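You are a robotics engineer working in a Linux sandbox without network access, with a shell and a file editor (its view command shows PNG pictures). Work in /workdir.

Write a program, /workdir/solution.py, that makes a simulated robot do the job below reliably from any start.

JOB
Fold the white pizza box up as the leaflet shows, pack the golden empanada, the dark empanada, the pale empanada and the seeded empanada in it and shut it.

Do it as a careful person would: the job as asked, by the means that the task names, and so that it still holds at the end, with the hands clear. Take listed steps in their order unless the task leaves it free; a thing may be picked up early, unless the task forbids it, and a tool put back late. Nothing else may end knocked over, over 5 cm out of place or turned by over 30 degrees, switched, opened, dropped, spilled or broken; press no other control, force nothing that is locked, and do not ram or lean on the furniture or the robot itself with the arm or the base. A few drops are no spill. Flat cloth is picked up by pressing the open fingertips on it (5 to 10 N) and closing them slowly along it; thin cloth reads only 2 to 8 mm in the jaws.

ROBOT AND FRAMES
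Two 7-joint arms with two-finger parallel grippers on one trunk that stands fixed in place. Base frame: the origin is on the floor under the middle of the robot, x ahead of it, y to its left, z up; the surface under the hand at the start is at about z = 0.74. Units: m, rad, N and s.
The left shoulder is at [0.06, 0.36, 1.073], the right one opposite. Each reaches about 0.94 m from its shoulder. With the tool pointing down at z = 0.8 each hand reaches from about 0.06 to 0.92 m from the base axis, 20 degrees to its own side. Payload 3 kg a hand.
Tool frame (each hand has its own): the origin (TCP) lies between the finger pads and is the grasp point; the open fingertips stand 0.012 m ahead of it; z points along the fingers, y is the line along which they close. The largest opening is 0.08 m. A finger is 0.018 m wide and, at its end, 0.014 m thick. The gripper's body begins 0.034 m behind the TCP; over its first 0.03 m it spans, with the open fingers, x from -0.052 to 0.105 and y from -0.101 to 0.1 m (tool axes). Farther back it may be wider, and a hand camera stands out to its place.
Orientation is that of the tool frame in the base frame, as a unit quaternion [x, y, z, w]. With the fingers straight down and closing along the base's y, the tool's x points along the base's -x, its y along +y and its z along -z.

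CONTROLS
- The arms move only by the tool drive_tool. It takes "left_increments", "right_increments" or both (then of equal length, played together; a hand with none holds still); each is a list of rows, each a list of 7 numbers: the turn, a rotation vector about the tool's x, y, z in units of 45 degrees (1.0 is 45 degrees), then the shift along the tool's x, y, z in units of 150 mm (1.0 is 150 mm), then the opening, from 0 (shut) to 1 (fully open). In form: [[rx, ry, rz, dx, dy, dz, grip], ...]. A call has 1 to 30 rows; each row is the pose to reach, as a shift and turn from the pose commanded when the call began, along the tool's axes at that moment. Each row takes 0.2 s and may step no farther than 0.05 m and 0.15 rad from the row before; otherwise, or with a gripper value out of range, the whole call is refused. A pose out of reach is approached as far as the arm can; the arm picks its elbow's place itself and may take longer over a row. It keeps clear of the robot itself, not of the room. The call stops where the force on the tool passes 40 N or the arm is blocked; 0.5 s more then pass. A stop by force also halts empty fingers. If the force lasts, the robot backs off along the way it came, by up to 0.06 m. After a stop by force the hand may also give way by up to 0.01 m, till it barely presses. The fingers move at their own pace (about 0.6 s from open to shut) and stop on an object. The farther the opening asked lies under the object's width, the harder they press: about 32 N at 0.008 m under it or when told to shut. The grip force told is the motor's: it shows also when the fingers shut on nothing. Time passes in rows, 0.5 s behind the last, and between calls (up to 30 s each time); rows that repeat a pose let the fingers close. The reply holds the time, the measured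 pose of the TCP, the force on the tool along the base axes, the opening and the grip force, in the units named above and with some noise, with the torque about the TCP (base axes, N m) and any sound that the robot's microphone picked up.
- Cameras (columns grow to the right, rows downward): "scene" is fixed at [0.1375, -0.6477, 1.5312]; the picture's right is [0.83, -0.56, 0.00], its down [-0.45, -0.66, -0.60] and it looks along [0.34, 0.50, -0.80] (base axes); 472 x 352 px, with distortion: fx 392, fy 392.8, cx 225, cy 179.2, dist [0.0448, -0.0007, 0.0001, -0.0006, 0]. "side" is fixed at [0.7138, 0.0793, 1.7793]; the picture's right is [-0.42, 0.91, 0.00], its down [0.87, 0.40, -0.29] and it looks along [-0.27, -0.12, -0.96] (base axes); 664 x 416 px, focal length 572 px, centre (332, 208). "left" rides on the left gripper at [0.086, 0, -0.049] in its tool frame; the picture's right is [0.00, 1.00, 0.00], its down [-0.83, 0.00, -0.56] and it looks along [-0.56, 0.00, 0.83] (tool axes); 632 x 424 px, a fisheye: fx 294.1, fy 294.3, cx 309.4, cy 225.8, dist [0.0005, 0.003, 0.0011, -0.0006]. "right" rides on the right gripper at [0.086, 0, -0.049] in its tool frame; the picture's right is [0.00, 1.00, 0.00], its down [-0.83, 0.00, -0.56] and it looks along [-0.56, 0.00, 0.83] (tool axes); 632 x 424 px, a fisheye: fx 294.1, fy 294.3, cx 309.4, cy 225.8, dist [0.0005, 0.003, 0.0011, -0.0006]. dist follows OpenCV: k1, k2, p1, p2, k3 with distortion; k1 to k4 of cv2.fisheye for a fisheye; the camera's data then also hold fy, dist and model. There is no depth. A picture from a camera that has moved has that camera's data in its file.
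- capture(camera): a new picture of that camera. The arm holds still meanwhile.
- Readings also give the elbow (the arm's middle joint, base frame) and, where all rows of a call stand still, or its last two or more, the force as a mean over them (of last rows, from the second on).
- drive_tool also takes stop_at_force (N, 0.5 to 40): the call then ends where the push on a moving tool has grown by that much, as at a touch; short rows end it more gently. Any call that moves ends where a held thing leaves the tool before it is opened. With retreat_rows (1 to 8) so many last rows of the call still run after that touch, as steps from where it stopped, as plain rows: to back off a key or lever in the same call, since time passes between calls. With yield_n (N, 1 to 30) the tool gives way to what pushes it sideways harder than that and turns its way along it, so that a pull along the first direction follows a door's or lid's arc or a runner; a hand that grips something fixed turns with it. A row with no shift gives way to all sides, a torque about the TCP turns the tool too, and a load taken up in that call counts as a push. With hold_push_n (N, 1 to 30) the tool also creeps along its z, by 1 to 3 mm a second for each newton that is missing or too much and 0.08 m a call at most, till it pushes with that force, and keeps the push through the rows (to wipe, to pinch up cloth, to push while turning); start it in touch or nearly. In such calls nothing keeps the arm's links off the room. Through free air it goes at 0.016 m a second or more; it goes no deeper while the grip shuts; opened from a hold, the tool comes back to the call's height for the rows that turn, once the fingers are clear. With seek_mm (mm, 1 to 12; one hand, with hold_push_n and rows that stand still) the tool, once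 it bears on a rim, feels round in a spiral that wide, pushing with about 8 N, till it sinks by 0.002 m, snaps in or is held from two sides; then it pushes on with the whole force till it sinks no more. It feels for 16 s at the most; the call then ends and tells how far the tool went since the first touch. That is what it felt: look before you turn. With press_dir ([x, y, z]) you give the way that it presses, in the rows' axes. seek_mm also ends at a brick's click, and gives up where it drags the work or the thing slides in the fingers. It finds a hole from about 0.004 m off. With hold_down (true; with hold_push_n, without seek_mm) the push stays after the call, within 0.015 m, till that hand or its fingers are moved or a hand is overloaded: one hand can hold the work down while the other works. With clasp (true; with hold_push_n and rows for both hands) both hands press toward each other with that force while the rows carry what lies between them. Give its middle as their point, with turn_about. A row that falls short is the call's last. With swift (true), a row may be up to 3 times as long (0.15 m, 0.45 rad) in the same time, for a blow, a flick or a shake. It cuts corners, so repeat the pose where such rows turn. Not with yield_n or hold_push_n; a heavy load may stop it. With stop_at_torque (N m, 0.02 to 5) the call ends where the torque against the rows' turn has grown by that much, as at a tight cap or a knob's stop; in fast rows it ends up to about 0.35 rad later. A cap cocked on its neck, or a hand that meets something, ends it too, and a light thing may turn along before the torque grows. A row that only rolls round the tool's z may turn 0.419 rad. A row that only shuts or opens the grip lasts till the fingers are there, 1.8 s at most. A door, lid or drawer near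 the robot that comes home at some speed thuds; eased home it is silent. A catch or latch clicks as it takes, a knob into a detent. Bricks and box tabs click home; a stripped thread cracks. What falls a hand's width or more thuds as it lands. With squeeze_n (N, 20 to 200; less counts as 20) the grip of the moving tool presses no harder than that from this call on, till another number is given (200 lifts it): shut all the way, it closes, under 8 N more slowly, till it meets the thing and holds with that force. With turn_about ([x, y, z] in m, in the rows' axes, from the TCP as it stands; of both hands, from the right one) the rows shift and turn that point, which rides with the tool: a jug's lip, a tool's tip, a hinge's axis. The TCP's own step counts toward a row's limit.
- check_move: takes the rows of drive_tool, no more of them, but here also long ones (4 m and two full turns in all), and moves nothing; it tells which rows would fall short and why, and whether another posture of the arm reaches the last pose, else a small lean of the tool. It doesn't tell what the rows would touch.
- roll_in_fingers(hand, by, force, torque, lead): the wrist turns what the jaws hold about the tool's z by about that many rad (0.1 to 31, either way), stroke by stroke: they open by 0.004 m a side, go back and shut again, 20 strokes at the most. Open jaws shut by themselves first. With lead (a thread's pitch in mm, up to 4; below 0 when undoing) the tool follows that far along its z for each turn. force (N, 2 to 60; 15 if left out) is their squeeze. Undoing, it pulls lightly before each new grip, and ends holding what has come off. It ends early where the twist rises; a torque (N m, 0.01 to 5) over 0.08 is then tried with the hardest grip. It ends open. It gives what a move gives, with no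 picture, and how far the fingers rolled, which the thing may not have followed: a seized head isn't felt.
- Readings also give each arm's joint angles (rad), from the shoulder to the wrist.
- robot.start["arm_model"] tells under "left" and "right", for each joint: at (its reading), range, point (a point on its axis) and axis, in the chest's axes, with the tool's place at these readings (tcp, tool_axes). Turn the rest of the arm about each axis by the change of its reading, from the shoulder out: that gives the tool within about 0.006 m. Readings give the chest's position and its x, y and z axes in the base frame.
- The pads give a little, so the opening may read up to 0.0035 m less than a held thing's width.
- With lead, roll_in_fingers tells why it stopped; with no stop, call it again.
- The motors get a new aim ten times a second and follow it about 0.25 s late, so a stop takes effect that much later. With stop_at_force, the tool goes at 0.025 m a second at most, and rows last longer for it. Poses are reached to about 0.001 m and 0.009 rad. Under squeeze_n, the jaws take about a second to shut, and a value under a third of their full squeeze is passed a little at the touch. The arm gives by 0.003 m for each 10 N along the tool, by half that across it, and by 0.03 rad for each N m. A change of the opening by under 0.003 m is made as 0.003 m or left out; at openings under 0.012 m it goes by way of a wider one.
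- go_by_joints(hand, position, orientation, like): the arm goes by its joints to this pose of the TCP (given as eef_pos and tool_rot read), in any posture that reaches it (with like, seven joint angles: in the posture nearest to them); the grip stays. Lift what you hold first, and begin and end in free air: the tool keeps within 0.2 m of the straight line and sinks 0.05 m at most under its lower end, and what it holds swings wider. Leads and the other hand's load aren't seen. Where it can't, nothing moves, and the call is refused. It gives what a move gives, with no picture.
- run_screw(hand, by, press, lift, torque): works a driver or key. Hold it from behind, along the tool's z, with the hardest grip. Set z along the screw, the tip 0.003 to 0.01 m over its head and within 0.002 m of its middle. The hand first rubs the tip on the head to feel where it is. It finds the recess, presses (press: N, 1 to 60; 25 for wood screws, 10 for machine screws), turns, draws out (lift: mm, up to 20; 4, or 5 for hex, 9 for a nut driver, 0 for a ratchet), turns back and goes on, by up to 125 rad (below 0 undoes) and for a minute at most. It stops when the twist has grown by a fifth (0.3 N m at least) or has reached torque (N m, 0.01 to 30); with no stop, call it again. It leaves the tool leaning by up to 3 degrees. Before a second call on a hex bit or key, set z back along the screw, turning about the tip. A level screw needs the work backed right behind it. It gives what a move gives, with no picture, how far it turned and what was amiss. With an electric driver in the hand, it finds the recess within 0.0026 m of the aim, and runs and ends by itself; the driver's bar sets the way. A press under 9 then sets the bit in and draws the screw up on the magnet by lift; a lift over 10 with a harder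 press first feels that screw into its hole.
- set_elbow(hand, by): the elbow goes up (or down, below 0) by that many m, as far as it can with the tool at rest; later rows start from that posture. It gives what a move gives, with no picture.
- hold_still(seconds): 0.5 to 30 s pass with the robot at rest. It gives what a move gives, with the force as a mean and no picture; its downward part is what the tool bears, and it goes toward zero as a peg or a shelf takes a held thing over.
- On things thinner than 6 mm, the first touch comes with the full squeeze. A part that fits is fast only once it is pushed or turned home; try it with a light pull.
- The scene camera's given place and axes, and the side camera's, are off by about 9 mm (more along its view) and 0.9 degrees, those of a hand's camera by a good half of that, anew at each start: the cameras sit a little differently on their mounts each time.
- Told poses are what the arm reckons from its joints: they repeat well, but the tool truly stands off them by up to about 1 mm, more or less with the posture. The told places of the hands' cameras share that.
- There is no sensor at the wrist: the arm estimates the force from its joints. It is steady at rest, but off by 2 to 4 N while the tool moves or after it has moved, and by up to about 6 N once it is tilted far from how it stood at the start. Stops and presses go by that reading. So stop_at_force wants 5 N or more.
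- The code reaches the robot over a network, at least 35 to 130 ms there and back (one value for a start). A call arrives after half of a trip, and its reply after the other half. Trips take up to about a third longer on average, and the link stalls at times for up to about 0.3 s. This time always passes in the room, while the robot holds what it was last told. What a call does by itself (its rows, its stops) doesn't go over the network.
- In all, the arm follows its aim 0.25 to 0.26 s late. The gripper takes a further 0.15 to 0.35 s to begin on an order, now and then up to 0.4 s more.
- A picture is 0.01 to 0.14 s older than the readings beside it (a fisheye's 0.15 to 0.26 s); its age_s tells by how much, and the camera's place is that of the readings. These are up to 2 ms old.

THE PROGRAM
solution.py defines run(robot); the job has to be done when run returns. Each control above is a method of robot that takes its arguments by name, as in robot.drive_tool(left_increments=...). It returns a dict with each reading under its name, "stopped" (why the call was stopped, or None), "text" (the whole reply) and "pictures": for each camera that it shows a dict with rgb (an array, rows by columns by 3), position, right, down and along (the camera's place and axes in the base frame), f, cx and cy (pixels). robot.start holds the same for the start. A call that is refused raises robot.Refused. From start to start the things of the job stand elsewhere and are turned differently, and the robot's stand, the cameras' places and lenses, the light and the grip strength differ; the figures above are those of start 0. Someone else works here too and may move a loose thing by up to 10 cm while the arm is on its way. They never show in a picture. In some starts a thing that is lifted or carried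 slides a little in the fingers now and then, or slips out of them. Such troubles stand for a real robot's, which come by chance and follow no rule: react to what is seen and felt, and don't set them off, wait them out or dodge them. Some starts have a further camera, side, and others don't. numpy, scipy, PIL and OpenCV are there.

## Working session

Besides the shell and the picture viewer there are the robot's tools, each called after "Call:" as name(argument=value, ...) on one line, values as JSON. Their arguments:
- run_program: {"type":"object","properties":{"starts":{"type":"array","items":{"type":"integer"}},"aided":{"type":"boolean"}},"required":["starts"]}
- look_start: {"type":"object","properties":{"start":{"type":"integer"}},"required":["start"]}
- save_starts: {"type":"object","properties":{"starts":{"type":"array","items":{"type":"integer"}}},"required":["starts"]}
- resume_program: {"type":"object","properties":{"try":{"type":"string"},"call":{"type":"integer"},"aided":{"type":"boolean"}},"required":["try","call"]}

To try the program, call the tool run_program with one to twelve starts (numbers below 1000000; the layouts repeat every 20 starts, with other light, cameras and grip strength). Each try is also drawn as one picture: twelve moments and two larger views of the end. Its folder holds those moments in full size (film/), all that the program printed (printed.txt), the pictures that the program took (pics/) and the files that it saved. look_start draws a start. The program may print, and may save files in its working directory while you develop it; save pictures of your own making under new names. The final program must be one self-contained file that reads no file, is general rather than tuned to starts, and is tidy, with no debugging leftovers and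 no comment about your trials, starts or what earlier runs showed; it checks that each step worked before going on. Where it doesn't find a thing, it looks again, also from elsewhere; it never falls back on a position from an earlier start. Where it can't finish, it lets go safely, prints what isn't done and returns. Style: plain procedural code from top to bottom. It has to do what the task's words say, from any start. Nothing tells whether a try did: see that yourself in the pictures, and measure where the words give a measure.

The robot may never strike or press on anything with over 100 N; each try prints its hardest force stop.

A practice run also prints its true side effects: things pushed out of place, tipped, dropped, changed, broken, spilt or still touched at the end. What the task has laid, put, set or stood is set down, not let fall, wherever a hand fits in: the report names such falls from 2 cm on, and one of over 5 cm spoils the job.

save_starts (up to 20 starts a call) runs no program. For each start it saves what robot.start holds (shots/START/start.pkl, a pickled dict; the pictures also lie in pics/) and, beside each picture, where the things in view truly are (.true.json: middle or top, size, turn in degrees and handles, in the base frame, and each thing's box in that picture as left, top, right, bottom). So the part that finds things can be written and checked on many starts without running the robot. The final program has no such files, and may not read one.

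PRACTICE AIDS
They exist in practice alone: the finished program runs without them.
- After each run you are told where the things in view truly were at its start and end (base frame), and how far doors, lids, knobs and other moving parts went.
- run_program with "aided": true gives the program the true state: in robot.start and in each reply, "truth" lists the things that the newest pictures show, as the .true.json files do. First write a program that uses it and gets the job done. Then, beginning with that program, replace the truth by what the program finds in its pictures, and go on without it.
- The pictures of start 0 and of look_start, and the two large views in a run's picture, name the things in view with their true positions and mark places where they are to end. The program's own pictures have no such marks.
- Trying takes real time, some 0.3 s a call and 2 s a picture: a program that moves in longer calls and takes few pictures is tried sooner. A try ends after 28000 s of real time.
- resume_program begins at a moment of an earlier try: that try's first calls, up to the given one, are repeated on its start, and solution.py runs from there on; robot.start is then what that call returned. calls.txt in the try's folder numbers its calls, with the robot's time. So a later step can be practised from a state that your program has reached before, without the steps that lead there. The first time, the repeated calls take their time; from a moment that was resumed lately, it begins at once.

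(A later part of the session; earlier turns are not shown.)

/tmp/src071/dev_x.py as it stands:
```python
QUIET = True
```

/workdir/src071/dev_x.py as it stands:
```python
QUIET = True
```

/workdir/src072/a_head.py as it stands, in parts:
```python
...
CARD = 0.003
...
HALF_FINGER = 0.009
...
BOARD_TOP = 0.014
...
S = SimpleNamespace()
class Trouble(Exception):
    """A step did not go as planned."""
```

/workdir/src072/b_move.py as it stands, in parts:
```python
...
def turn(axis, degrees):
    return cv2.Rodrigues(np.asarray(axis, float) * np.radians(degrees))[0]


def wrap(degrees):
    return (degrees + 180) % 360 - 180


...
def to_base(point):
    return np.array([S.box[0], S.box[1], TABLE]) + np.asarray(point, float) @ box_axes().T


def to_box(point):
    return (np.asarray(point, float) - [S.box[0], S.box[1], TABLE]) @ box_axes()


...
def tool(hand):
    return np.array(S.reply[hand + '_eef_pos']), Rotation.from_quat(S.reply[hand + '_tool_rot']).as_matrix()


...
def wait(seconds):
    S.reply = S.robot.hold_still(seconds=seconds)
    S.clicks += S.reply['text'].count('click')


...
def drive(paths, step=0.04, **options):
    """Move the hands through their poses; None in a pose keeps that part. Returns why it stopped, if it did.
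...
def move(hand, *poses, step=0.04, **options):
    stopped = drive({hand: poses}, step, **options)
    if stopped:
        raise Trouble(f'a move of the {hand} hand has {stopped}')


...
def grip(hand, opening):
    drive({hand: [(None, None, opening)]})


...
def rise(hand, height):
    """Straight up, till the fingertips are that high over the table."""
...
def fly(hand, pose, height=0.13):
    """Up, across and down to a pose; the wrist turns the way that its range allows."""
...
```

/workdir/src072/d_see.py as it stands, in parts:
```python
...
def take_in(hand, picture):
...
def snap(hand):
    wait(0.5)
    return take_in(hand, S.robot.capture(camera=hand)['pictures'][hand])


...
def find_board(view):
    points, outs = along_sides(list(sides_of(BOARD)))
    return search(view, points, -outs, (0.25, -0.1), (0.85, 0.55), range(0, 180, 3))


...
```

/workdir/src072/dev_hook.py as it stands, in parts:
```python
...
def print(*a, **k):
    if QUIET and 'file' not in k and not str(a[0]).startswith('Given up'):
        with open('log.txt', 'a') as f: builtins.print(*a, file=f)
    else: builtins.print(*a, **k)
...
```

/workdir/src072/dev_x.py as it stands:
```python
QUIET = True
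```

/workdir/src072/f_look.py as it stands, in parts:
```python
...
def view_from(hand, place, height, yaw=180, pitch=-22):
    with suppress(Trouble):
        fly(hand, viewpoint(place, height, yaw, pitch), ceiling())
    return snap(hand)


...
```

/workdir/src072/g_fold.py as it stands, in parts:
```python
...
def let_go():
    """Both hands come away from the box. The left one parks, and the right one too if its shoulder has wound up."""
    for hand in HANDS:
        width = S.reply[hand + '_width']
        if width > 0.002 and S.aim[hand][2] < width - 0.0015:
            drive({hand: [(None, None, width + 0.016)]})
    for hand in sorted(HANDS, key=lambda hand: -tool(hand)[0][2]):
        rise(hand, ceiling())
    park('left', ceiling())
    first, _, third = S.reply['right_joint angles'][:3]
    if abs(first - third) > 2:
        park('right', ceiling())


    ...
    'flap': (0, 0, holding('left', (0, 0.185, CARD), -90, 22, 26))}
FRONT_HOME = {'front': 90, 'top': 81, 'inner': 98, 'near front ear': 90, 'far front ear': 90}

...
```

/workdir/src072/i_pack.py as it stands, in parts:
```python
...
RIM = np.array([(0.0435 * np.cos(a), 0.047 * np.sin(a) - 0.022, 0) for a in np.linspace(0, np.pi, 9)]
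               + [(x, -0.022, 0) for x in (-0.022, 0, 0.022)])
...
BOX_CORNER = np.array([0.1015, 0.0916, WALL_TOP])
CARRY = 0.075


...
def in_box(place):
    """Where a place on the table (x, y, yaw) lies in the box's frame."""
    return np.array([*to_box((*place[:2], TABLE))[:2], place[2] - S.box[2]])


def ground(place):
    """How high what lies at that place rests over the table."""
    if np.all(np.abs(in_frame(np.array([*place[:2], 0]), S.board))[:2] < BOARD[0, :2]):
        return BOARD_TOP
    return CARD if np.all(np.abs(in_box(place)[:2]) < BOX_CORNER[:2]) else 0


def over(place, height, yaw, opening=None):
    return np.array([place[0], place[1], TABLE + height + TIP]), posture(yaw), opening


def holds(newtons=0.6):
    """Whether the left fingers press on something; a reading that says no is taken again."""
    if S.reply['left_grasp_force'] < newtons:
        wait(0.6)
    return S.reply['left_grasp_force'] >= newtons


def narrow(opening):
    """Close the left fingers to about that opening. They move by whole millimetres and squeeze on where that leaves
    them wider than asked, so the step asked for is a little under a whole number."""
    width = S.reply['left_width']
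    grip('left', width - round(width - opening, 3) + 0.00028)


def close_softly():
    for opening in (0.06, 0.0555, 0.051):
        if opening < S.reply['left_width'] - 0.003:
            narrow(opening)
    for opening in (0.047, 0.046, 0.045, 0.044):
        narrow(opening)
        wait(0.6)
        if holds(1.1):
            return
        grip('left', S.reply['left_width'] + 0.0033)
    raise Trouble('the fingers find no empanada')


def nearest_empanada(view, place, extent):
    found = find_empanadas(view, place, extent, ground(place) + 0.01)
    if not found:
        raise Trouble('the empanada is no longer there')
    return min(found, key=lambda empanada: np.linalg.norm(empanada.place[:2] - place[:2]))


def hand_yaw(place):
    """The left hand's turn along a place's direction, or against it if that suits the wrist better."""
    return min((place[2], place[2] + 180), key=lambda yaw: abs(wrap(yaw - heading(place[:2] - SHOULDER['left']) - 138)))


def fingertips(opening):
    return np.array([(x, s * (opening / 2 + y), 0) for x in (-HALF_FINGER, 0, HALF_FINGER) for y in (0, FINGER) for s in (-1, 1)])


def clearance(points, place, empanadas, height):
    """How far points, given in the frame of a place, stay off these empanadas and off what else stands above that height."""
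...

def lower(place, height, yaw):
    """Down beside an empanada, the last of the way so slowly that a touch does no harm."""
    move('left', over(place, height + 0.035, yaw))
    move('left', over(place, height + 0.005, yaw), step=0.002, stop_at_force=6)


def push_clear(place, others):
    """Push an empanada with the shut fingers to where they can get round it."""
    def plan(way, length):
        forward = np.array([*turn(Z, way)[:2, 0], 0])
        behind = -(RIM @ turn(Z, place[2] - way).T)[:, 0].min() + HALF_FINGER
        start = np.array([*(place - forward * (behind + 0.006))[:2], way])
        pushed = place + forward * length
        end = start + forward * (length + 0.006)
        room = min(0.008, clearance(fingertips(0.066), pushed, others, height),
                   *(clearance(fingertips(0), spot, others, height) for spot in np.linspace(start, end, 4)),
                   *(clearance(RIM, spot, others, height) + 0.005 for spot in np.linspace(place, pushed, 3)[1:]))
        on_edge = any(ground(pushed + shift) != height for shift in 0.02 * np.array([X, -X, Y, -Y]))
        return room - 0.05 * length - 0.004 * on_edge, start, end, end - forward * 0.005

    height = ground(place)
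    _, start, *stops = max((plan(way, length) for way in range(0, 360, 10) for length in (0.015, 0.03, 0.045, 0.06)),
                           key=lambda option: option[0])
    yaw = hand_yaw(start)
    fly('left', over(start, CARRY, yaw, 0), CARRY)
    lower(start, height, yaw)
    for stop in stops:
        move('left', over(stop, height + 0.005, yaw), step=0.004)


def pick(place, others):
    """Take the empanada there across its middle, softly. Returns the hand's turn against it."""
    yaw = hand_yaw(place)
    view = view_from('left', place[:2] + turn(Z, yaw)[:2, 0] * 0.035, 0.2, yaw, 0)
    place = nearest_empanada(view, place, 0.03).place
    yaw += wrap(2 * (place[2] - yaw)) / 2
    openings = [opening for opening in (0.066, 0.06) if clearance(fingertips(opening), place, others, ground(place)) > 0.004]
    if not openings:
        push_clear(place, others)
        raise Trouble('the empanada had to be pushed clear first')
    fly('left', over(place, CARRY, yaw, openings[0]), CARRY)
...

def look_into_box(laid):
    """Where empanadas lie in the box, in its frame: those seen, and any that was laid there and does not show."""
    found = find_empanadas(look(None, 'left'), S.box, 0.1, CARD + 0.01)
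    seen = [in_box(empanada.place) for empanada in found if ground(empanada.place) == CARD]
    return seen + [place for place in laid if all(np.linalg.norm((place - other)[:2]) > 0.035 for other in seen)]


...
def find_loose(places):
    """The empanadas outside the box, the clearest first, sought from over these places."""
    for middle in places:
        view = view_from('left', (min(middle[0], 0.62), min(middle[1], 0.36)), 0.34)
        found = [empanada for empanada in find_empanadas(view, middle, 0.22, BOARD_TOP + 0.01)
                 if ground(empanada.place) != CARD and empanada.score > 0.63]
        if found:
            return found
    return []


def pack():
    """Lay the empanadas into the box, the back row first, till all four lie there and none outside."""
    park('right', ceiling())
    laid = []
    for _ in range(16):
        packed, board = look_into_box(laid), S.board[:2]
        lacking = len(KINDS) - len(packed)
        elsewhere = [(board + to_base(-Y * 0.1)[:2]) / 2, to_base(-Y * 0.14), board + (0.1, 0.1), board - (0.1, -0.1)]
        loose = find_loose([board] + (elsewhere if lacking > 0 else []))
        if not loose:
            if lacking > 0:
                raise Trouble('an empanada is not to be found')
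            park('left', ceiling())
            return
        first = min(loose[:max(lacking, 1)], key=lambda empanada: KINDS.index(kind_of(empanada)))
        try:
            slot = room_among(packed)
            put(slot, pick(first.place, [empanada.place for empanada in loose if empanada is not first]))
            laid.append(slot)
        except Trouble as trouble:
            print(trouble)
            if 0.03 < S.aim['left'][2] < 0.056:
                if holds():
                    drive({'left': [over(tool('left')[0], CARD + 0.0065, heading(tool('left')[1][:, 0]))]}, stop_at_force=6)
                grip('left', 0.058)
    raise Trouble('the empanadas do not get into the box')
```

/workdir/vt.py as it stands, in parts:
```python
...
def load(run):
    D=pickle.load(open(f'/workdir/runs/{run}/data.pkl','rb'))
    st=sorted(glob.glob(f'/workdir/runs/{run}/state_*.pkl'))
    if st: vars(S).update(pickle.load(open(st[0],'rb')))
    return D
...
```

```bash
cd /workdir; cat > /tmp/g.py <<'E'
import glob,numpy as np,sys
np.set_printoptions(precision=2,suppress=True,linewidth=200)
R=[]
for f in sorted(glob.glob(f'/workdir/runs/{sys.argv[1]}*/log.txt')):
    s=int(f.split('start')[1].split('/')[0]); n={}
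    for l in open(f):
        if l.startswith('TRIAL'):
            v=list(map(float,l.split()[1:])); n[v[0]]=n.get(v[0],-1)+1; R.append([s,n[v[0]]]+v)
R=np.array(R); np.save('/tmp/R.npy',R)
s,tr,k,h,w0,fr,wa,fa,wb,fb,z=R[:,:11].T
ask=w0-3-fr; ev=(wa<46)|(fa>7)|(wb<ask-0.75)
print(len(R),ev.sum())
for hh in (14,11,8,5,2):
    m=(h==hh)&~ev&(k==0)&(tr<5); print(hh,'F',fb[m].mean().round(2),'w',wb[m].mean().round(2),'contact',(wb+fb/1.2)[m&(fb>.6)].mean().round(2),(fb[m]>.6).sum(),m.sum(),'z',z[m].mean().round(2))
for r in R[ev]: print(r[:2].astype(int),r[2:11],r[11:])
m=h==2
for lo in np.arange(.55,1,.05): mm=m&(fr>=lo-1e-6)&(fr<lo+.05-1e-6); print(f'fr {lo:.2f}',ev[mm].sum(),mm.sum())
for lo in np.arange(45.5,49,.5): mm=m&(w0-4>=lo)&(w0-4<lo+.5); print(f'aim {lo:.2f}',ev[mm].sum(),mm.sum(), fb[mm&~ev].mean().round(1) if mm.any() else '',fb[mm&~ev].max() if mm.any() else '')
E
python3 /tmp/g.py 073
```

```text
738 10
14 F 0.17 w 47.31 contact 47.67 1 11 z 14.08
11 F 3.07 w 47.73 contact 50.29 12 12 z 11.17
8 F 2.98 w 47.76 contact 50.24 12 12 z 8.02
5 F 3.1 w 47.82 contact 50.4 12 12 z 5.08
2 F 2.86 w 47.95 contact 50.34 11 11 z 2.16
[14  2] [ 3.    2.   51.78  0.96 47.    5.6  47.    5.9   2.  ] [61.8 57.7 54.8 51.8 51.8]
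[20  8] [ 0.    2.   51.24  0.56 42.   15.7  47.7   0.1   2.7 ] [61.2 58.2 55.2 51.3 51.3]
[26  0] [ 0.   14.   49.94  0.68 45.9   0.1  45.9   0.5  13.7 ] [62.  58.  54.9 49.9 49.9]
[31  3] [ 2.    2.   50.08  0.96 42.5  18.8  46.6   1.2   1.6 ] [62.2 58.1 55.1 50.  50. ]
[36  0] [ 1.    2.   51.78  0.9  47.    4.8  47.    4.4   1.7 ] [61.8 57.8 54.7 51.8 51.8]
[36  3] [ 1.    2.   52.    0.95 47.    4.6  47.    3.9   1.9 ] [62.1 57.9 55.  52.  52. ]
[36  1] [ 2.    2.   50.52  0.86 46.6   7.3  46.6   6.7   2.3 ] [61.4 57.4 54.6 50.6 50.6]
[42  4] [ 0.    2.   49.92  0.84 46.3   9.4  46.3   1.4   2.5 ] [61.9 58.  54.9 49.9 49.9]
[48 14] [ 0.    2.   51.82  1.   47.3   6.8  46.9   6.6   1.9 ] [61.9 57.7 54.9 51.8 51.8]
[59 10] [ 3.    2.   51.84  0.55 47.5   3.7  47.5   4.4   1.9 ] [61.9 58.  54.7 51.8 51.8]
fr 0.55 2 73
fr 0.60 0 85
fr 0.65 0 92
fr 0.70 0 63
fr 0.75 0 76
fr 0.80 1 61
fr 0.85 1 87
fr 0.90 1 74
fr 0.95 3 71
aim 45.50 1 17 4.0 5.3
aim 46.00 1 126 2.8 5.3
aim 46.50 1 196 2.3 6.4
aim 47.00 1 198 1.9 4.9
aim 47.50 4 126 1.5 5.0
aim 48.00 1 27 0.7 1.9
aim 48.50 0 0  
```

```bash
cd /workdir; python3 - <<'E'
import numpy as np
R=np.load('/tmp/R.npy')
for st in (43,14,36,5,26,32,45,59):
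    print('start',st)
    for k in range(4):
        r=R[(R[:,0]==st)&(R[:,2]==k)]
        print('  ',k,' '.join(f"{x[4]-4:.1f}/{x[5]*100:.0f}:{x[7]:.1f}" for x in r).replace(':',' ').replace(' 4',' |4'))
E
```

```text
start 43
   0 48.0/68 0.0 |48.0/68 1.5 |47.4/68 2.7 |47.1/68 3.3 |47.9/81 1.5 |46.3/57 3.8 |47.5/66 2.5 |47.1/56 2.5 |47.0/73 2.7 |47.8/87 1.8 |46.2/77 |4.7 |47.4/68 2.4 |47.1/75 3.6 |47.0/56 |4.8 |47.3/81 3.0 |47.0/99 |4.5
   1 46.2/91 0.1 |46.7/63 0.0 |47.6/75 0.1 |47.6/70 0.0 |46.7/97 0.0 |47.6/75 0.1 |47.6/93 0.0 |46.7/86 0.1 |47.6/93 0.1 |47.6/57 0.1 |47.6/80 0.0 |46.7/93 0.1 |46.7/89 0.0 |46.7/57 0.1 |46.7/70 0.1 |46.7/90 0.1
   2 47.6/85 2.0 |47.2/100 |4.6 |46.2/96 0.0 |47.1/63 0.1 |46.0/55 0.1 |47.1/62 0.1 |48.2/96 0.0 |46.0/85 0.1 |47.1/63 0.1 |47.1/90 0.1 |46.0/62 0.0 |47.1/85 0.1 |47.1/65 0.0 |48.2/95 0.0 |47.1/89 0.0 |46.0/67 0.2
   3 47.1/82 2.5 |47.9/62 1.9 |47.4/65 2.4 |47.1/56 2.6 |45.9/58 5.0 |46.3/69 |4.3 |46.3/80 0.1 |46.7/66 0.0 |46.7/90 0.0 |46.7/56 0.2 |46.7/87 0.1 |47.6/65 0.0 |46.7/95 0.0 |46.7/88 0.1 |47.6/90 0.0 |46.7/73 0.0
start 14
   0 47.1/68 0.0 |46.1/68 |4.7 |47.1/68 2.7 |46.9/68 |4.0 |46.7/61 3.9 |47.8/93 2.4 |47.1/100 0.0 |46.7/64 0.0 |46.7/85 0.0 |46.7/79 0.2 |46.7/86 0.1 |47.8/98 0.0 |47.8/83 0.0 |47.8/97 0.1 |46.7/79 0.0 |47.8/57 0.1
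   1 46.7/66 3.5 |46.7/69 |4.4 |46.7/74 |4.8 |46.7/97 0.0 |46.7/74 0.1 |47.8/68 0.1 |47.8/80 0.0 |47.8/71 0.0 |46.7/60 0.0 |46.7/82 0.0 |47.8/89 0.0 |46.7/74 0.0 |47.8/91 0.1 |47.8/86 0.2 |46.7/78 0.2 |46.7/93 0.1
   2 46.7/87 3.6 |47.5/68 2.8 |46.2/63 5.1 |47.4/78 3.0 |47.1/69 3.1 |46.7/88 5.6 |47.1/72 3.5 |46.9/66 |4.1 |46.7/94 6.9 |47.1/71 3.8 |46.7/83 0.0 |46.7/81 0.0 |47.8/74 0.2 |46.7/57 0.2 |46.7/65 0.1 |46.7/86 0.1
   3 46.7/88 6.0 |47.1/96 3.1 |47.8/96 5.6 |47.1/74 3.5 |46.9/91 |4.8 |48.1/90 1.3 |47.4/89 0.0 |47.4/92 0.0 |47.4/58 0.1 |46.4/99 0.5 |46.3/58 0.4 |47.4/63 0.1 |46.3/69 0.1 |47.4/56 0.0 |46.3/83 0.1 |46.3/76 0.1
start 36
   0 47.0/68 0.0 |47.0/68 2.3 |47.6/68 2.2 |47.0/68 3.3 |47.8/88 1.4 |46.2/78 |4.0 |47.2/74 2.9 |46.8/87 5.1 |47.0/83 3.4 |46.7/80 3.9 |46.6/69 3.9 |47.4/89 2.6 |45.9/59 |4.3 |47.0/62 2.5 |47.7/66 1.9 |47.2/56 2.5
   1 47.8/90 |4.8 |47.0/59 3.3 |46.8/88 |4.5 |48.0/95 |4.6 |46.1/64 5.1 |47.0/88 5.0 |48.1/70 1.2 |46.4/83 0.1 |46.2/92 0.0 |48.2/61 0.0 |47.2/75 0.0 |47.2/91 0.1 |47.2/68 0.0 |48.2/64 0.1 |48.2/98 0.0 |46.2/93 0.1
   2 48.2/78 1.6 |46.5/86 7.3 |46.6/93 5.6 |46.6/75 |4.0 |46.4/87 0.1 |46.2/59 0.1 |47.2/58 0.1 |47.2/90 0.1 |48.2/79 0.1 |47.2/70 0.0 |47.2/98 0.0 |46.2/71 0.1 |46.2/63 0.1 |48.2/80 0.0 |46.2/84 0.2 |47.2/70 0.1
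   3 47.2/68 2.5 |46.8/97 0.0 |46.2/56 0.0 |46.2/92 0.0 |47.3/79 0.1 |47.3/56 0.0 |47.3/67 0.1 |47.3/95 0.1 |47.3/62 0.0 |47.3/60 0.1 |47.3/64 0.0 |46.2/75 0.1 |46.2/88 0.0 |46.2/76 0.0 |47.3/69 0.0 |46.2/68 0.0
start 5
   0 47.0/68 0.1 |46.0/68 |4.2 |46.0/68 |4.5 |48.0/68 1.5 |46.4/72 3.8 |47.3/71 2.6 |46.9/75 3.3 |46.6/58 |4.3 |46.4/67 3.8 |46.3/66 3.7 |46.3/85 |4.5 |47.2/100 2.6 |47.8/69 1.9 |47.2/95 1.9 |46.8/71 3.2 |46.6/79 3.7
   1 47.4/63 2.5 |47.0/75 2.6 |46.7/76 3.2 |46.5/74 3.0 |46.3/99 3.7 |47.3/99 2.7 |46.9/79 2.7 |46.6/98 3.8 |47.4/91 2.4 |47.0/83 2.4 |46.7/68 3.9 |46.5/71 3.6 |47.3/100 2.6 |46.9/99 2.9 |46.6/99 3.4 |47.4/91 2.8
   2 48.0/91 1.7 |46.4/80 |4.4 |47.3/90 2.8 |47.9/61 1.4 |46.3/57 |4.0 |46.2/60 |4.3 |47.2/88 2.3 |46.8/98 3.2 |46.6/63 3.6 |47.4/95 2.8 |47.9/89 1.8 |46.3/86 |4.0 |46.3/67 |4.1 |47.2/68 2.5 |47.8/88 2.3 |47.2/97 2.8
   3 47.8/93 1.5 |47.3/64 2.2 |45.8/66 0.0 |47.0/67 0.0 |48.0/65 0.0 |47.0/73 0.1 |46.0/57 0.0 |46.0/60 0.1 |47.0/67 0.1 |47.0/96 0.0 |47.0/62 0.0 |47.0/95 0.0 |47.0/70 0.1 |47.0/85 0.1 |46.0/85 0.1 |47.0/66 0.1
start 26
   0 45.9/68 0.1 |47.1/68 2.6 |47.9/68 1.5 |46.4/68 3.9 |46.6/57 |4.1 |46.7/73 3.4 |46.7/96 5.2 |47.1/65 2.4 |47.1/55 |4.6 |47.4/77 2.2 |47.1/55 2.5 |47.1/70 3.6 |46.9/89 3.3 |47.9/95 1.7 |47.4/93 0.0 |46.7/86 0.1
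   1 47.8/73 1.8 |47.4/71 2.5 |47.1/68 2.5 |47.1/83 2.9 |47.9/63 2.3 |46.5/69 |4.0 |47.6/65 2.0 |47.3/98 0.0 |47.6/61 0.0 |47.6/90 0.1 |46.6/69 0.9 |47.6/67 0.0 |47.6/62 0.0 |46.6/92 0.1 |46.6/57 0.0 |47.7/80 0.0
   2 47.7/95 1.5 |47.3/69 2.5 |46.1/66 |4.3 |46.4/79 3.9 |46.6/90 3.8 |46.7/75 2.9 |47.7/97 |4.4 |47.3/98 0.1 |46.9/63 0.5 |45.9/60 1.2 |47.3/55 0.0 |47.3/62 0.1 |47.3/87 0.1 |47.3/74 0.1 |47.3/70 0.1 |47.3/84 0.1
   3 46.3/65 |4.2 |46.5/66 3.3 |46.6/85 0.1 |48.2/67 0.1 |48.2/55 0.1 |47.2/99 0.0 |47.2/59 0.0 |48.2/86 0.1 |47.2/63 0.0 |46.2/78 0.0 |47.2/71 0.0 |46.2/77 0.1 |47.2/88 0.0 |48.2/70 0.0 |48.2/61 0.1 |47.2/82 0.1
start 32
   0 47.0/68 0.4 |46.2/68 3.5 |46.2/68 3.8 |46.2/68 |4.1 |46.5/77 3.0 |46.6/85 3.4 |46.6/78 3.2 |46.6/72 3.4 |47.7/64 2.5 |46.2/61 |4.0 |46.5/66 3.9 |47.7/85 1.7 |47.2/77 2.8 |47.0/67 2.7 |45.8/82 |4.5 |47.2/75 2.4
   1 47.0/95 3.0 |46.8/88 3.1 |47.8/59 2.4 |46.5/93 3.8 |47.5/78 2.4 |46.2/68 |4.4 |46.5/67 |4.0 |47.7/82 2.1 |47.2/81 2.7 |47.0/65 2.6 |47.9/84 2.0 |47.4/63 2.8 |47.0/68 2.9 |47.0/80 2.9 |45.8/57 |4.5 |46.2/82 3.9
   2 47.6/78 1.9 |46.2/60 |4.3 |46.5/65 |4.4 |46.5/60 3.5 |46.6/78 3.5 |46.6/69 3.1 |46.6/73 3.4 |47.7/96 2.0 |47.2/63 1.9 |46.2/97 3.9 |46.5/55 0.0 |46.8/76 0.7 |46.8/75 0.1 |46.8/96 0.1 |47.9/81 0.0 |45.8/56 1.7
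   3 46.2/74 3.8 |46.5/91 3.4 |46.6/90 3.9 |46.6/80 3.2 |47.7/70 1.8 |46.2/74 3.4 |47.6/58 |4.0 |46.5/84 3.2 |47.5/75 2.0 |46.2/64 |4.1 |46.5/77 |4.0 |46.6/87 3.9 |46.6/77 3.6 |46.6/95 2.9 |47.7/91 1.4 |47.2/96 2.9
start 45
   0 47.0/68 0.4 |47.0/68 3.6 |46.8/68 3.6 |46.5/68 |4.1 |47.6/76 2.7 |48.2/73 1.7 |46.5/61 3.9 |47.6/67 2.4 |47.2/97 2.6 |47.0/59 3.8 |46.8/94 3.6 |46.7/82 |4.8 |46.5/67 |4.4 |47.6/59 2.2 |46.2/62 |4.6 |47.4/63 2.5
   1 47.0/84 3.2 |47.8/82 1.6 |46.4/69 |4.4 |47.4/57 2.6 |48.1/61 2.0 |46.5/79 3.9 |46.5/99 |4.2 |46.5/76 |4.3 |47.5/73 2.1 |47.2/78 3.0 |47.0/98 3.4 |45.8/75 5.5 |47.1/86 2.9 |45.9/82 5.2 |47.2/68 3.1 |47.0/89 3.8
   2 46.8/68 3.4 |46.7/68 3.6 |46.7/70 3.5 |46.5/68 3.7 |46.5/99 |4.4 |47.6/84 2.2 |46.2/95 |4.5 |47.4/83 2.7 |48.0/73 2.4 |47.5/83 2.7 |47.1/85 2.9 |47.0/90 3.7 |47.8/95 2.2 |47.2/99 2.3 |46.0/67 5.1 |47.2/69 2.7
   3 47.0/55 3.3 |47.8/82 1.8 |47.2/85 2.5 |48.0/66 1.7 |46.5/59 |4.8 |47.5/65 2.1 |47.2/77 3.3 |45.9/99 5.1 |46.2/85 |4.5 |47.4/57 2.2 |47.1/66 3.4 |47.9/70 1.5 |47.4/61 2.9 |47.1/92 3.3 |45.9/59 5.4 |47.2/73 3.2
start 59
   0 47.0/68 0.2 |47.0/68 1.7 |46.8/68 3.5 |46.7/68 3.1 |46.7/97 3.8 |46.7/63 3.4 |47.7/74 2.1 |46.3/88 |4.0 |46.4/92 3.8 |47.6/64 2.0 |47.2/89 2.6 |47.0/61 3.3 |46.8/68 3.3 |46.8/89 3.5 |45.8/62 5.4 |46.1/71 3.6
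   1 47.5/77 2.1 |47.1/78 3.1 |47.0/72 3.0 |47.8/93 1.6 |46.4/100 |4.0 |47.5/56 2.4 |46.1/82 |4.5 |47.5/91 2.5 |46.1/68 |4.5 |46.4/64 3.6 |47.5/63 1.6 |46.1/55 |4.2 |46.4/91 3.5 |46.5/65 |4.0 |46.7/74 3.3 |46.7/94 3.2
   2 46.7/77 |4.0 |47.7/58 1.7 |47.2/94 2.8 |47.1/67 2.2 |46.8/55 2.3 |46.8/79 3.0 |47.8/78 1.4 |47.5/71 2.0 |47.1/86 2.7 |46.8/72 2.7 |46.8/57 2.9 |46.8/73 3.6 |47.8/61 2.4 |46.4/69 3.9 |46.5/73 3.9 |46.7/98 3.7
   3 47.7/89 2.1 |47.2/77 2.5 |47.1/86 3.3 |45.9/71 |4.9 |46.3/81 3.5 |47.5/83 2.3 |47.2/80 2.9 |47.0/63 2.8 |46.8/83 2.8 |46.8/62 3.4 |47.8/55 3.7 |46.4/67 3.8 |47.6/61 2.5 |47.2/88 2.8 |46.0/70 |4.5 |46.3/62 3.9
```

```bash
cd /workdir; python3 - <<'E'
import numpy as np
R=np.load('/tmp/R.npy'); rows=[]
for st in np.unique(R[:,0]):
    A=R[(R[:,0]==st)&(R[:,3]<12)]
    good=A[(A[:,9]>1)&(A[:,5]>.6)&(A[:,5]<.8)]
    p=np.polyfit(good[:,4]-4,good[:,9],1)
    for k in range(4):
        for x in A[A[:,2]==k]:
            aim=x[4]-4; exp=np.polyval(p,aim)
            if x[4]<50.3 and 0: continue
            sev=(x[9]<0.35*exp and exp>1.2) or x[7]>8 or x[6]<45
            mild=x[9]>exp+1.5
            one=x[-1]-(x[4]-3-x[5])-3
            rows.append((st,aim,x[5],sev,mild,one,x[9]))
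            if sev: break
    q=np.unique(np.round(np.diff(np.unique(A[:,11:].ravel())),1))
    print(int(st),'F at 47.0 %.1f slope %.2f'%(np.polyval(p,47),p[0]),'quant',q[:3])
r=np.array(rows,float)
print('fr   '+'   '.join(f'{a:.1f}-{b:.1f}  ' for a,b in ((45.5,46.4),(46.4,46.9),(46.9,47.4),(47.4,48.5))))
for lo in np.arange(.55,1,.045):
    print(f'{lo:.2f}',*[f"{int(r[m,3].sum()):3d} {int(r[m,4].sum()):2d} /{m.sum():3d}  " for a,b in ((45.5,46.4),(46.4,46.9),(46.9,47.4),(47.4,48.5)) for m in [(r[:,2]>=lo-1e-6)&(r[:,2]<lo+.045)&(r[:,1]>=a)&(r[:,1]<b)]])
print('single-reading minus averaged sd',(r[:,5]-r[:,2]).std(),np.abs(r[:,5]-r[:,2]).max())
E
```

```text
5 F at 47.0 3.0 slope -1.36 quant [0.1 0.2 0.4]
14 F at 47.0 3.7 slope -1.90 quant [0.3 0.4 1.8]
20 F at 47.0 3.0 slope -1.23 quant [0.3 2.1 2.4]
26 F at 47.0 2.9 slope -1.52 quant [0.3 0.4 2.1]
31 F at 47.0 2.9 slope -0.65 quant [0.3 0.4 1.8]
32 F at 47.0 2.9 slope -1.05 quant [0.3 0.4 2.2]
36 F at 47.0 3.1 slope -1.40 quant [0.1 0.2 2. ]
42 F at 47.0 3.0 slope -1.11 quant [0.1 0.2 0.3]
43 F at 47.0 3.1 slope -1.40 quant [0.4 1.9 2.3]
45 F at 47.0 3.2 slope -1.54 quant [0.1 0.2 0.3]
48 F at 47.0 2.8 slope -1.36 quant [0.3 0.4 2. ]
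59 F at 47.0 3.0 slope -1.50 quant [0.3 0.4 2.5]
fr   45.5-46.4     46.4-46.9     46.9-47.4     47.4-48.5  
0.55   0  0 / 10     1  0 /  8     1  0 / 13     0  4 / 17  
0.60   0  0 / 15     0  0 / 10     0  0 / 15     0  0 / 17  
0.64   2  0 / 22     0  0 / 20     0  0 / 37     0  0 / 19  
0.69   0  0 /  5     0  0 / 18     0  0 / 15     0  0 / 11  
0.73   1  0 /  9     0  0 / 23     0  0 / 15     0  0 /  9  
0.78   1  0 / 10     0  0 / 11     0  1 / 15     0  0 / 12  
0.82   1  0 /  9     3  1 / 11     0  0 / 16     1  0 / 12  
0.87   1  0 /  6     2  2 / 20     0  1 / 16     2  1 / 23  
0.91   1  0 /  5     0  3 / 12     1  1 / 16     0  1 / 20  
0.96   1  0 /  6     3  1 / 17     3  1 / 16     0  3 /  9  
single-reading minus averaged sd 0.06725076453533792 0.20000000000000506
```

```bash
cd /workdir
python3 - <<'E'
import re
p='src/i_pack.py'; s=open(p).read()
a=s.index('def narrow('); b=s.index('def nearest_empanada')
s=s[:a]+'''def close_softly():
    """Close the left fingers on an empanada with about 3 N.

    They move by whole millimetres, and squeeze on unless that takes them a little past the opening asked. So their
    width is read at several steps on the way, and the last step asked for is a third of a millimetre short."""
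    widest = S.aim['left'][2]
    for opening in (0.0472, 0.0462, 0.0452, 0.0442):
        widths = []
        for step in np.linspace(widest, opening + 0.004, int((widest - opening) / 0.0035)):
            grip('left', step)
            widths.append(S.reply['left_width'])
        gone = np.array(widths) - widths[-1]
        width = widths[-1] + np.mean(gone - np.round(gone, 3))
        grip('left', width - round(width - opening, 3) + 0.00033)
        wait(0.6)
        if holds(1.1):
            return
    raise Trouble('the fingers find no empanada')


'''+s[b:]
s=s.replace("CARRY = 0.075\n","OVER_WALL = 0.075\nOVER_BOARD = 0.05\nPALM_OVER_WALL = 0.0095\n")
a=s.index('def lower('); b=s.index('def look_into_box')
s=s[:a]+'''def lower(place, height, yaw):
    """The fingertips down to that height beside an empanada, the last of the way so slowly that a touch does no harm."""
    move('left', over(place, ground(place) + 0.033, yaw))
    move('left', over(place, height, yaw), step=0.002, stop_at_force=6)


def push_clear(place, others):
    """Push an empanada with the shut fingers to where they can get round it."""
    def plan(way, length):
        forward = np.array([*turn(Z, way)[:2, 0], 0])
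        behind = -(RIM @ turn(Z, place[2] - way).T)[:, 0].min() + HALF_FINGER
        start = np.array([*(place - forward * (behind + 0.006))[:2], way])
        pushed = place + forward * length
        end = start + forward * (length + (0.006 if height else 0.012))
        room = min(0.008, clearance(fingertips(0.066), pushed, others, height),
                   *(clearance(fingertips(0), spot, others, BOARD_TOP) for spot in np.linspace(start, end, 4)),
                   *(clearance(RIM, spot, others, height) + 0.005 for spot in np.linspace(place, pushed, 3)[1:]))
        on_edge = any(ground(pushed + shift) != height for shift in 0.02 * np.array([X, -X, Y, -Y]))
        return room - 0.05 * length - 0.004 * on_edge, start, end, end - forward * 0.005

    height = ground(place)
    options = (plan(way, length) for way in range(0, 360, 10) for length in (0.015, 0.03, 0.045, 0.06, 0.08))
    _, start, *stops = max(options, key=lambda option: option[0])
    yaw = hand_yaw(start)
    fly('left', over(start, OVER_WALL, yaw, 0), OVER_WALL)
    lower(start, BOARD_TOP + 0.0025, yaw)
    for stop in stops:
        move('left', over(stop, BOARD_TOP + 0.0025, yaw), step=0.004)


def pick(place, others):
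    """Take the empanada there across its middle, low and softly. Returns the hand's turn against it."""
    yaw = hand_yaw(place)
    view = view_from('left', place[:2] + turn(Z, yaw)[:2, 0] * 0.035, 0.2, yaw, 0)
    place = nearest_empanada(view, place, 0.03).place
    yaw += wrap(2 * (place[2] - yaw)) / 2
    openings = [opening for opening in (0.066, 0.06) if clearance(fingertips(opening), place, others, ground(place)) > 0.004]
    if not openings:
        push_clear(place, others)
        raise Trouble('the empanada had to be pushed clear first')
    fly('left', over(place, OVER_WALL, yaw, openings[0]), OVER_WALL)
    if np.linalg.norm(nearest_empanada(snap('left'), place, 0.03).place[:2] - place[:2]) > 0.007:
        raise Trouble('the empanada has moved')
    beside_box = np.all(np.abs(in_box(place)[:2]) < BOX_CORNER[:2] + 0.12)
    lower(place, max(ground(place) + 0.002, PALM_OVER_WALL * beside_box), yaw)
    close_softly()
    return wrap(yaw - place[2])


def check_hold():
    if not holds():
        raise Trouble('the empanada has slipped out')


def put(slot, flip):
    """Carry the empanada low to the box, lift it over the front wall and set it down on the floor."""
    gate, place, yaw = to_base((slot[0], -0.16, 0)), to_base((*slot[:2], 0)), S.box[2] + slot[2] + flip
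    height = OVER_BOARD if to_box(tool('left')[0])[1] < -0.14 else OVER_WALL
    rise('left', height)
    check_hold()
    fly('left', over(gate, height, yaw), height)
    check_hold()
    move('left', over(gate, OVER_WALL, yaw), *[over(place, OVER_WALL, yaw)] * 2, over(place, OVER_BOARD, yaw))
    check_hold()
    drive({'left': [over(place, PALM_OVER_WALL, yaw)]}, stop_at_force=7)
    grip('left', 0.056)
    rise('left', OVER_WALL)


'''+s[b:]
s=s.replace("over(tool('left')[0], CARD + 0.0065,","over(tool('left')[0], PALM_OVER_WALL,")
open(p,'w').write(s)
p='src/g_fold.py'; s=open(p).read()
s=s.replace("if width > 0.002 and S.aim[hand][2] < width - 0.0015:","if 0.002 < width and (width < 0.012 or S.aim[hand][2] < width - 0.0015):")
s=s.replace("FRONT_HOME = {'front': 90, 'top': 81, 'inner': 98, 'near front ear': 90, 'far front ear': 90}","FRONT_HOME = {'front': 90, 'top': 81, 'inner': 98, 'near wall': 90, 'far wall': 90, 'near front ear': 90, 'far front ear': 90}")
open(p,'w').write(s)
E
grep -n CARRY src/[a-z]_*.py; ./build.sh dev dev_x.py; cat vt.py | head -30
```

```text
1516 solution.py
import pickle,sys,time,glob
exec(''.join(open(f).read() for f in sorted(glob.glob('/workdir/src/?_*.py'))))
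np.set_printoptions(precision=4,suppress=True,linewidth=200)
_h=open('/workdir/src/dev_hook.py').read()
exec(_h[_h.index('NAMES ='):_h.index('def snap')])
def reset(): S.mount={h:np.zeros(6) for h in HANDS}; S.angles=dict.fromkeys(PANELS,0.0)
def load(run):
    D=pickle.load(open(f'/workdir/runs/{run}/data.pkl','rb'))
    st=sorted(glob.glob(f'/workdir/runs/{run}/state_*.pkl'))
    if st: vars(S).update(pickle.load(open(st[0],'rb')))
    return D
def draw(v,scale=2,crop=60):
    im=cv2.resize(v.rgb,None,fx=scale,fy=scale,interpolation=cv2.INTER_CUBIC); e=edges_seen(v,S.angles); sp=support(v,S.angles,1)
    for a,b,s in zip(project(v,to_base(e.points-e.halves*.6)),project(v,to_base(e.points+e.halves*.6)),sp):
        cv2.line(im,tuple(np.round(((a+.5)*scale-.5)*8).astype(int)),tuple(np.round(((b+.5)*scale-.5)*8).astype(int)),(0,200,0) if s>.5 else (255,0,0),1,cv2.LINE_AA,3)
    return im[:,crop*scale:-crop*scale]
def sheet(ims,n,name='v/s.png'):
    ims=list(ims)+[ims[0]*0]*(-len(ims)%n); cv2.imwrite('/workdir/'+name,np.vstack([np.hstack(ims[k:k+n]) for k in range(0,len(ims),n)])[...,::-1])
```

```bash
cd /workdir; cat > /tmp/b.py <<'E'
exec(open('/workdir/vt.py').read())
import glob,time
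for d in sorted(glob.glob('/workdir/runs/072*')):
    D=pickle.load(open(d+'/data.pkl','rb')); st=pickle.load(open(sorted(glob.glob(d+'/state_*'))[-1],'rb')); out=[]
    for r in [r for r in D if 'find_loose' in r['stack']][:6]:
        S.mount=r['mount']; v=take_in(r['hand'],r['pic']); t=time.time(); sc,b=find_board(v)
        out.append(f"{sc:.2f}:{np.linalg.norm((b-st['board'])[:2])*1000:.0f}/{wrap(2*(b[2]-st['board'][2]))/2:.0f}")
    print(d[-7:],np.round(st['board'],2),*out,f'{time.time()-t:.1f}s' if out else '')
E
python3 /tmp/b.py
```

```text
start21 [ 0.44  0.19 30.  ] 0.63:0/0 0.62:0/0 0.62:0/0 0.62:0/0 0.62:0/0 0.2s
start32 [ 0.48  0.11 51.  ] 0.62:4/0 0.62:0/0 0.61:0/0 0.61:0/-3 0.58:0/-3 0.58:0/-3 0.2s
start34 [  0.47   0.18 165.  ] 0.61:0/0 0.61:0/0 0.61:0/0 0.61:0/0 0.61:0/0 0.1s
start36 [  0.65   0.18 144.  ] 0.61:6/-3 0.60:0/-3 0.60:4/0 0.60:4/-3 0.60:4/-3 0.1s
start37 [ 0.5   0.24 69.  ] 
start42 [ 0.5   0.25 24.  ] 0.60:4/0 0.60:4/0 0.60:4/0 0.60:4/0 0.60:4/0 0.1s
start43 [ 0.71  0.3  54.  ] 0.60:4/0 0.60:4/0 0.61:4/0 0.60:4/0 0.60:4/0 0.60:4/0 0.1s
start44 [  0.45   0.4  162.  ] 0.61:6/0 0.61:4/0 0.61:8/0 0.61:4/0 0.60:4/0 0.61:4/0 0.1s
start45 [  0.6    0.24 141.  ] 0.60:4/0 0.60:4/0 0.60:4/0 0.60:0/0 0.59:0/0 0.1s
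start47 [ 0.43  0.25 69.  ] 0.61:0/0 0.61:0/0 0.60:6/0 0.60:4/0 0.60:6/0 0.59:4/0 0.1s
start48 [0.59 0.4  3.  ] 0.61:4/0 0.61:4/0 0.60:0/0 0.60:4/0 0.60:4/0 0.1s
start59 [ 0.53  0.1  96.  ] 0.61:0/0 0.61:4/0 0.61:4/0 0.61:4/0 0.60:4/0 0.60:4/0 0.1s
```

```bash
cd /workdir; python3 - <<'E'
p='src/i_pack.py'; s=open(p).read()
s=s.replace("""0.34)
        found = [empanada""","""0.34)
        _, S.board = max((0.5, S.board), find_board(view), key=lambda hit: hit[0])
        found = [empanada""")
open(p,'w').write(s)
E
./build.sh dev dev_x.py; grep -H "has moved\|no longer" runs/0[67]*/log.txt | cut -c6-80 | sort | uniq -c; python3 - <<'E'
import pickle,glob,numpy as np
for d in sorted(glob.glob('/workdir/runs/066*')+glob.glob('/workdir/runs/07[12]*')):
    C=pickle.load(open(d+'/calls.pkl','rb')); last={}
    for c in C:
        for k,v in c['T'].items():
            if k in('box','leaflet','serving board') or 'empanada' in k:
                p=np.array(v['centre'])
                if k in last and np.linalg.norm((p-last[k][0])[:2])>.015 and not (k=='box' and 'slide' in c['stack']) and not ('empanada' in k and 'put' in c['stack']):
                    print(d[-11:],k,last[k][1],c['n'],last[k][0],p,[s for s in c['stack'] if s not in('drive','move','g')][-3:])
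                last[k]=p,c['n']
E
```

```text
1517 solution.py
      1 066_start13/log.txt:the empanada is no longer there
      2 066_start19/log.txt:the box has moved
      1 066_start4/log.txt:the box has moved
      1 066_start5/log.txt:the box has moved
      1 066_start6/log.txt:the empanada is no longer there
      1 066_start8/log.txt:the box has moved
      1 071_start21/log.txt:the box has moved
      1 071_start26/log.txt:the box has moved
      1 071_start29/log.txt:the box has moved
      1 071_start31/log.txt:the box has moved
      1 071_start31/log.txt:the empanada is no longer there
      1 071_start33/log.txt:the box has moved
      1 071_start34/log.txt:the box has moved
      6 071_start36/log.txt:the empanada is no longer there
      1 071_start37/log.txt:the empanada has moved
      1 072_start21/log.txt:the box has moved
      1 072_start34/log.txt:the box has moved
      1 072_start36/log.txt:the box has moved
      1 072_start43/log.txt:the box has moved
      1 072_start45/log.txt:the box has moved
      1 072_start47/log.txt:the box has moved
      1 072_start47/log.txt:the empanada is no longer there
      1 072_start59/log.txt:the box has moved
      1 072_start59/log.txt:the empanada is no longer thereTraceback (most recent call last):
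  File "<stdin>", line 3, in <module>
FileNotFoundError: [Errno 2] No such file or directory: '/workdir/runs/066_start10/calls.pkl'
```

```bash
cd /workdir; cat > /tmp/m.py <<'E'
import pickle,glob,numpy as np,sys
for d in sorted(glob.glob(f'/workdir/runs/{sys.argv[1]}*/calls.pkl')):
    C=pickle.load(open(d,'rb')); last={}
    for c in C:
        for k,v in c['T'].items():
            if k in('box','leaflet','serving board') or 'empanada' in k:
                p=np.array(v['centre'])
                if k in last and np.linalg.norm((p-last[k][0])[:2])>.015 and not (k=='box' and 'slide' in c['stack']) and not ('empanada' in k and 'put' in c['stack']) and c['n']-last[k][1]<(8 if k=='box' else 900) and not ('empanada' in k and p[2]<.76 and last[k][0][2]<.76):
                    print(d[-21:-10],k,last[k][1],c['n'],last[k][0],p,[s for s in c['stack'] if s not in('drive','move','g')][-3:])
                last[k]=p,c['n']
E
python3 /tmp/m.py '07[12]' | cut -c1-150 | head -40; grep -B4 -A3 "no longer" runs/072_start47/log.txt runs/072_start59/log.txt | cut -c18-150
```

```text
071_start31 dark empanada 512 514 [0.616 0.117 0.767] [0.579 0.098 0.767] ['pick', 'fly', 'reach']
071_start34 box 274 275 [ 0.496 -0.317  0.741] [ 0.498 -0.299  0.742] ['attempt', 'let_go', 'rise']
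071_start36 seeded empanada 580 582 [0.59  0.162 0.767] [0.674 0.192 0.767] ['pick', 'fly', 'reach']
071_start37 golden empanada 477 479 [0.46  0.299 0.767] [0.475 0.272 0.767] ['pick', 'fly', 'reach']
072_start37 box 216 217 [ 0.52  -0.239  0.813] [ 0.559 -0.218  0.795] ['attempt', 'let_go', 'rise']
072_start43 pale empanada 604 605 [0.789 0.29  0.767] [0.804 0.288 0.767] ['pack', 'pick', 'push_clear']
072_start47 pale empanada 530 532 [0.504 0.27  0.767] [0.445 0.269 0.767] ['pick', 'fly', 'reach']
072_start59 dark empanada 519 521 [0.473 0.053 0.767] [0.452 0.111 0.767] ['pick', 'fly', 'reach']
log.txt-  525 look [  0.503  -0.085 184.035] exp -0 -1 -0 sh0.92 nW90 fW89 F90 T81 I98 Bk34 Lid-2 Fl76 nG92 fG91 nF90 fF90 nB84 fB83 
log.txt-      emp dark0.82[  43   40 -180] gold0.73[-48  40   8]
log.txt-      emp pale0.79 seed0.75
log.txt-[528] pick [  0.504   0.268 344.   ] [[  0.474   0.194 340.   ]]
log.txt:the empanada is no longer there
log.txt-  538 look [  0.503  -0.085 184.027] exp -0 -0 0 sh0.89 nW90 fW89 F90 T81 I98 Bk35 Lid-3 Fl76 nG92 fG91 nF90 fF90 nB84 fB82 e
log.txt-      emp dark0.84[  44   38 -180] gold0.73[-48  40   8]
log.txt-      emp pale0.81 seed0.75

log.txt-  514 look [  0.492  -0.124 183.733] exp -0 -0 0 sh0.85 nW91 fW90 F90 T81 I98 Bk33 Fl77 nG91 fG89 nF90 fF90 nB86 fB84 err -0.
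log.txt-      emp seed0.73[-40  39 -16]
log.txt-      emp dark0.79 pale0.78 seed0.74
log.txt-[517] pick [ 0.473  0.052 12.   ]
log.txt:the empanada is no longer there
log.txt-  527 look [  0.492  -0.124 183.743] exp 0 0 -0 sh0.87 nW91 fW90 F90 T81 I98 Bk31 Lid2 Fl75 nG90 fG89 nF90 fF90 nB86 fB84 err
log.txt-      emp gold0.72[-46  40   4]
log.txt-      emp pale0.78 dark0.77 seed0.74
```

```bash
cd /workdir; cp /tmp/m.py jumps.py; python3 -m pyflakes solution.py | head -5
```

```text
python3.13: No module named pyflakes
```

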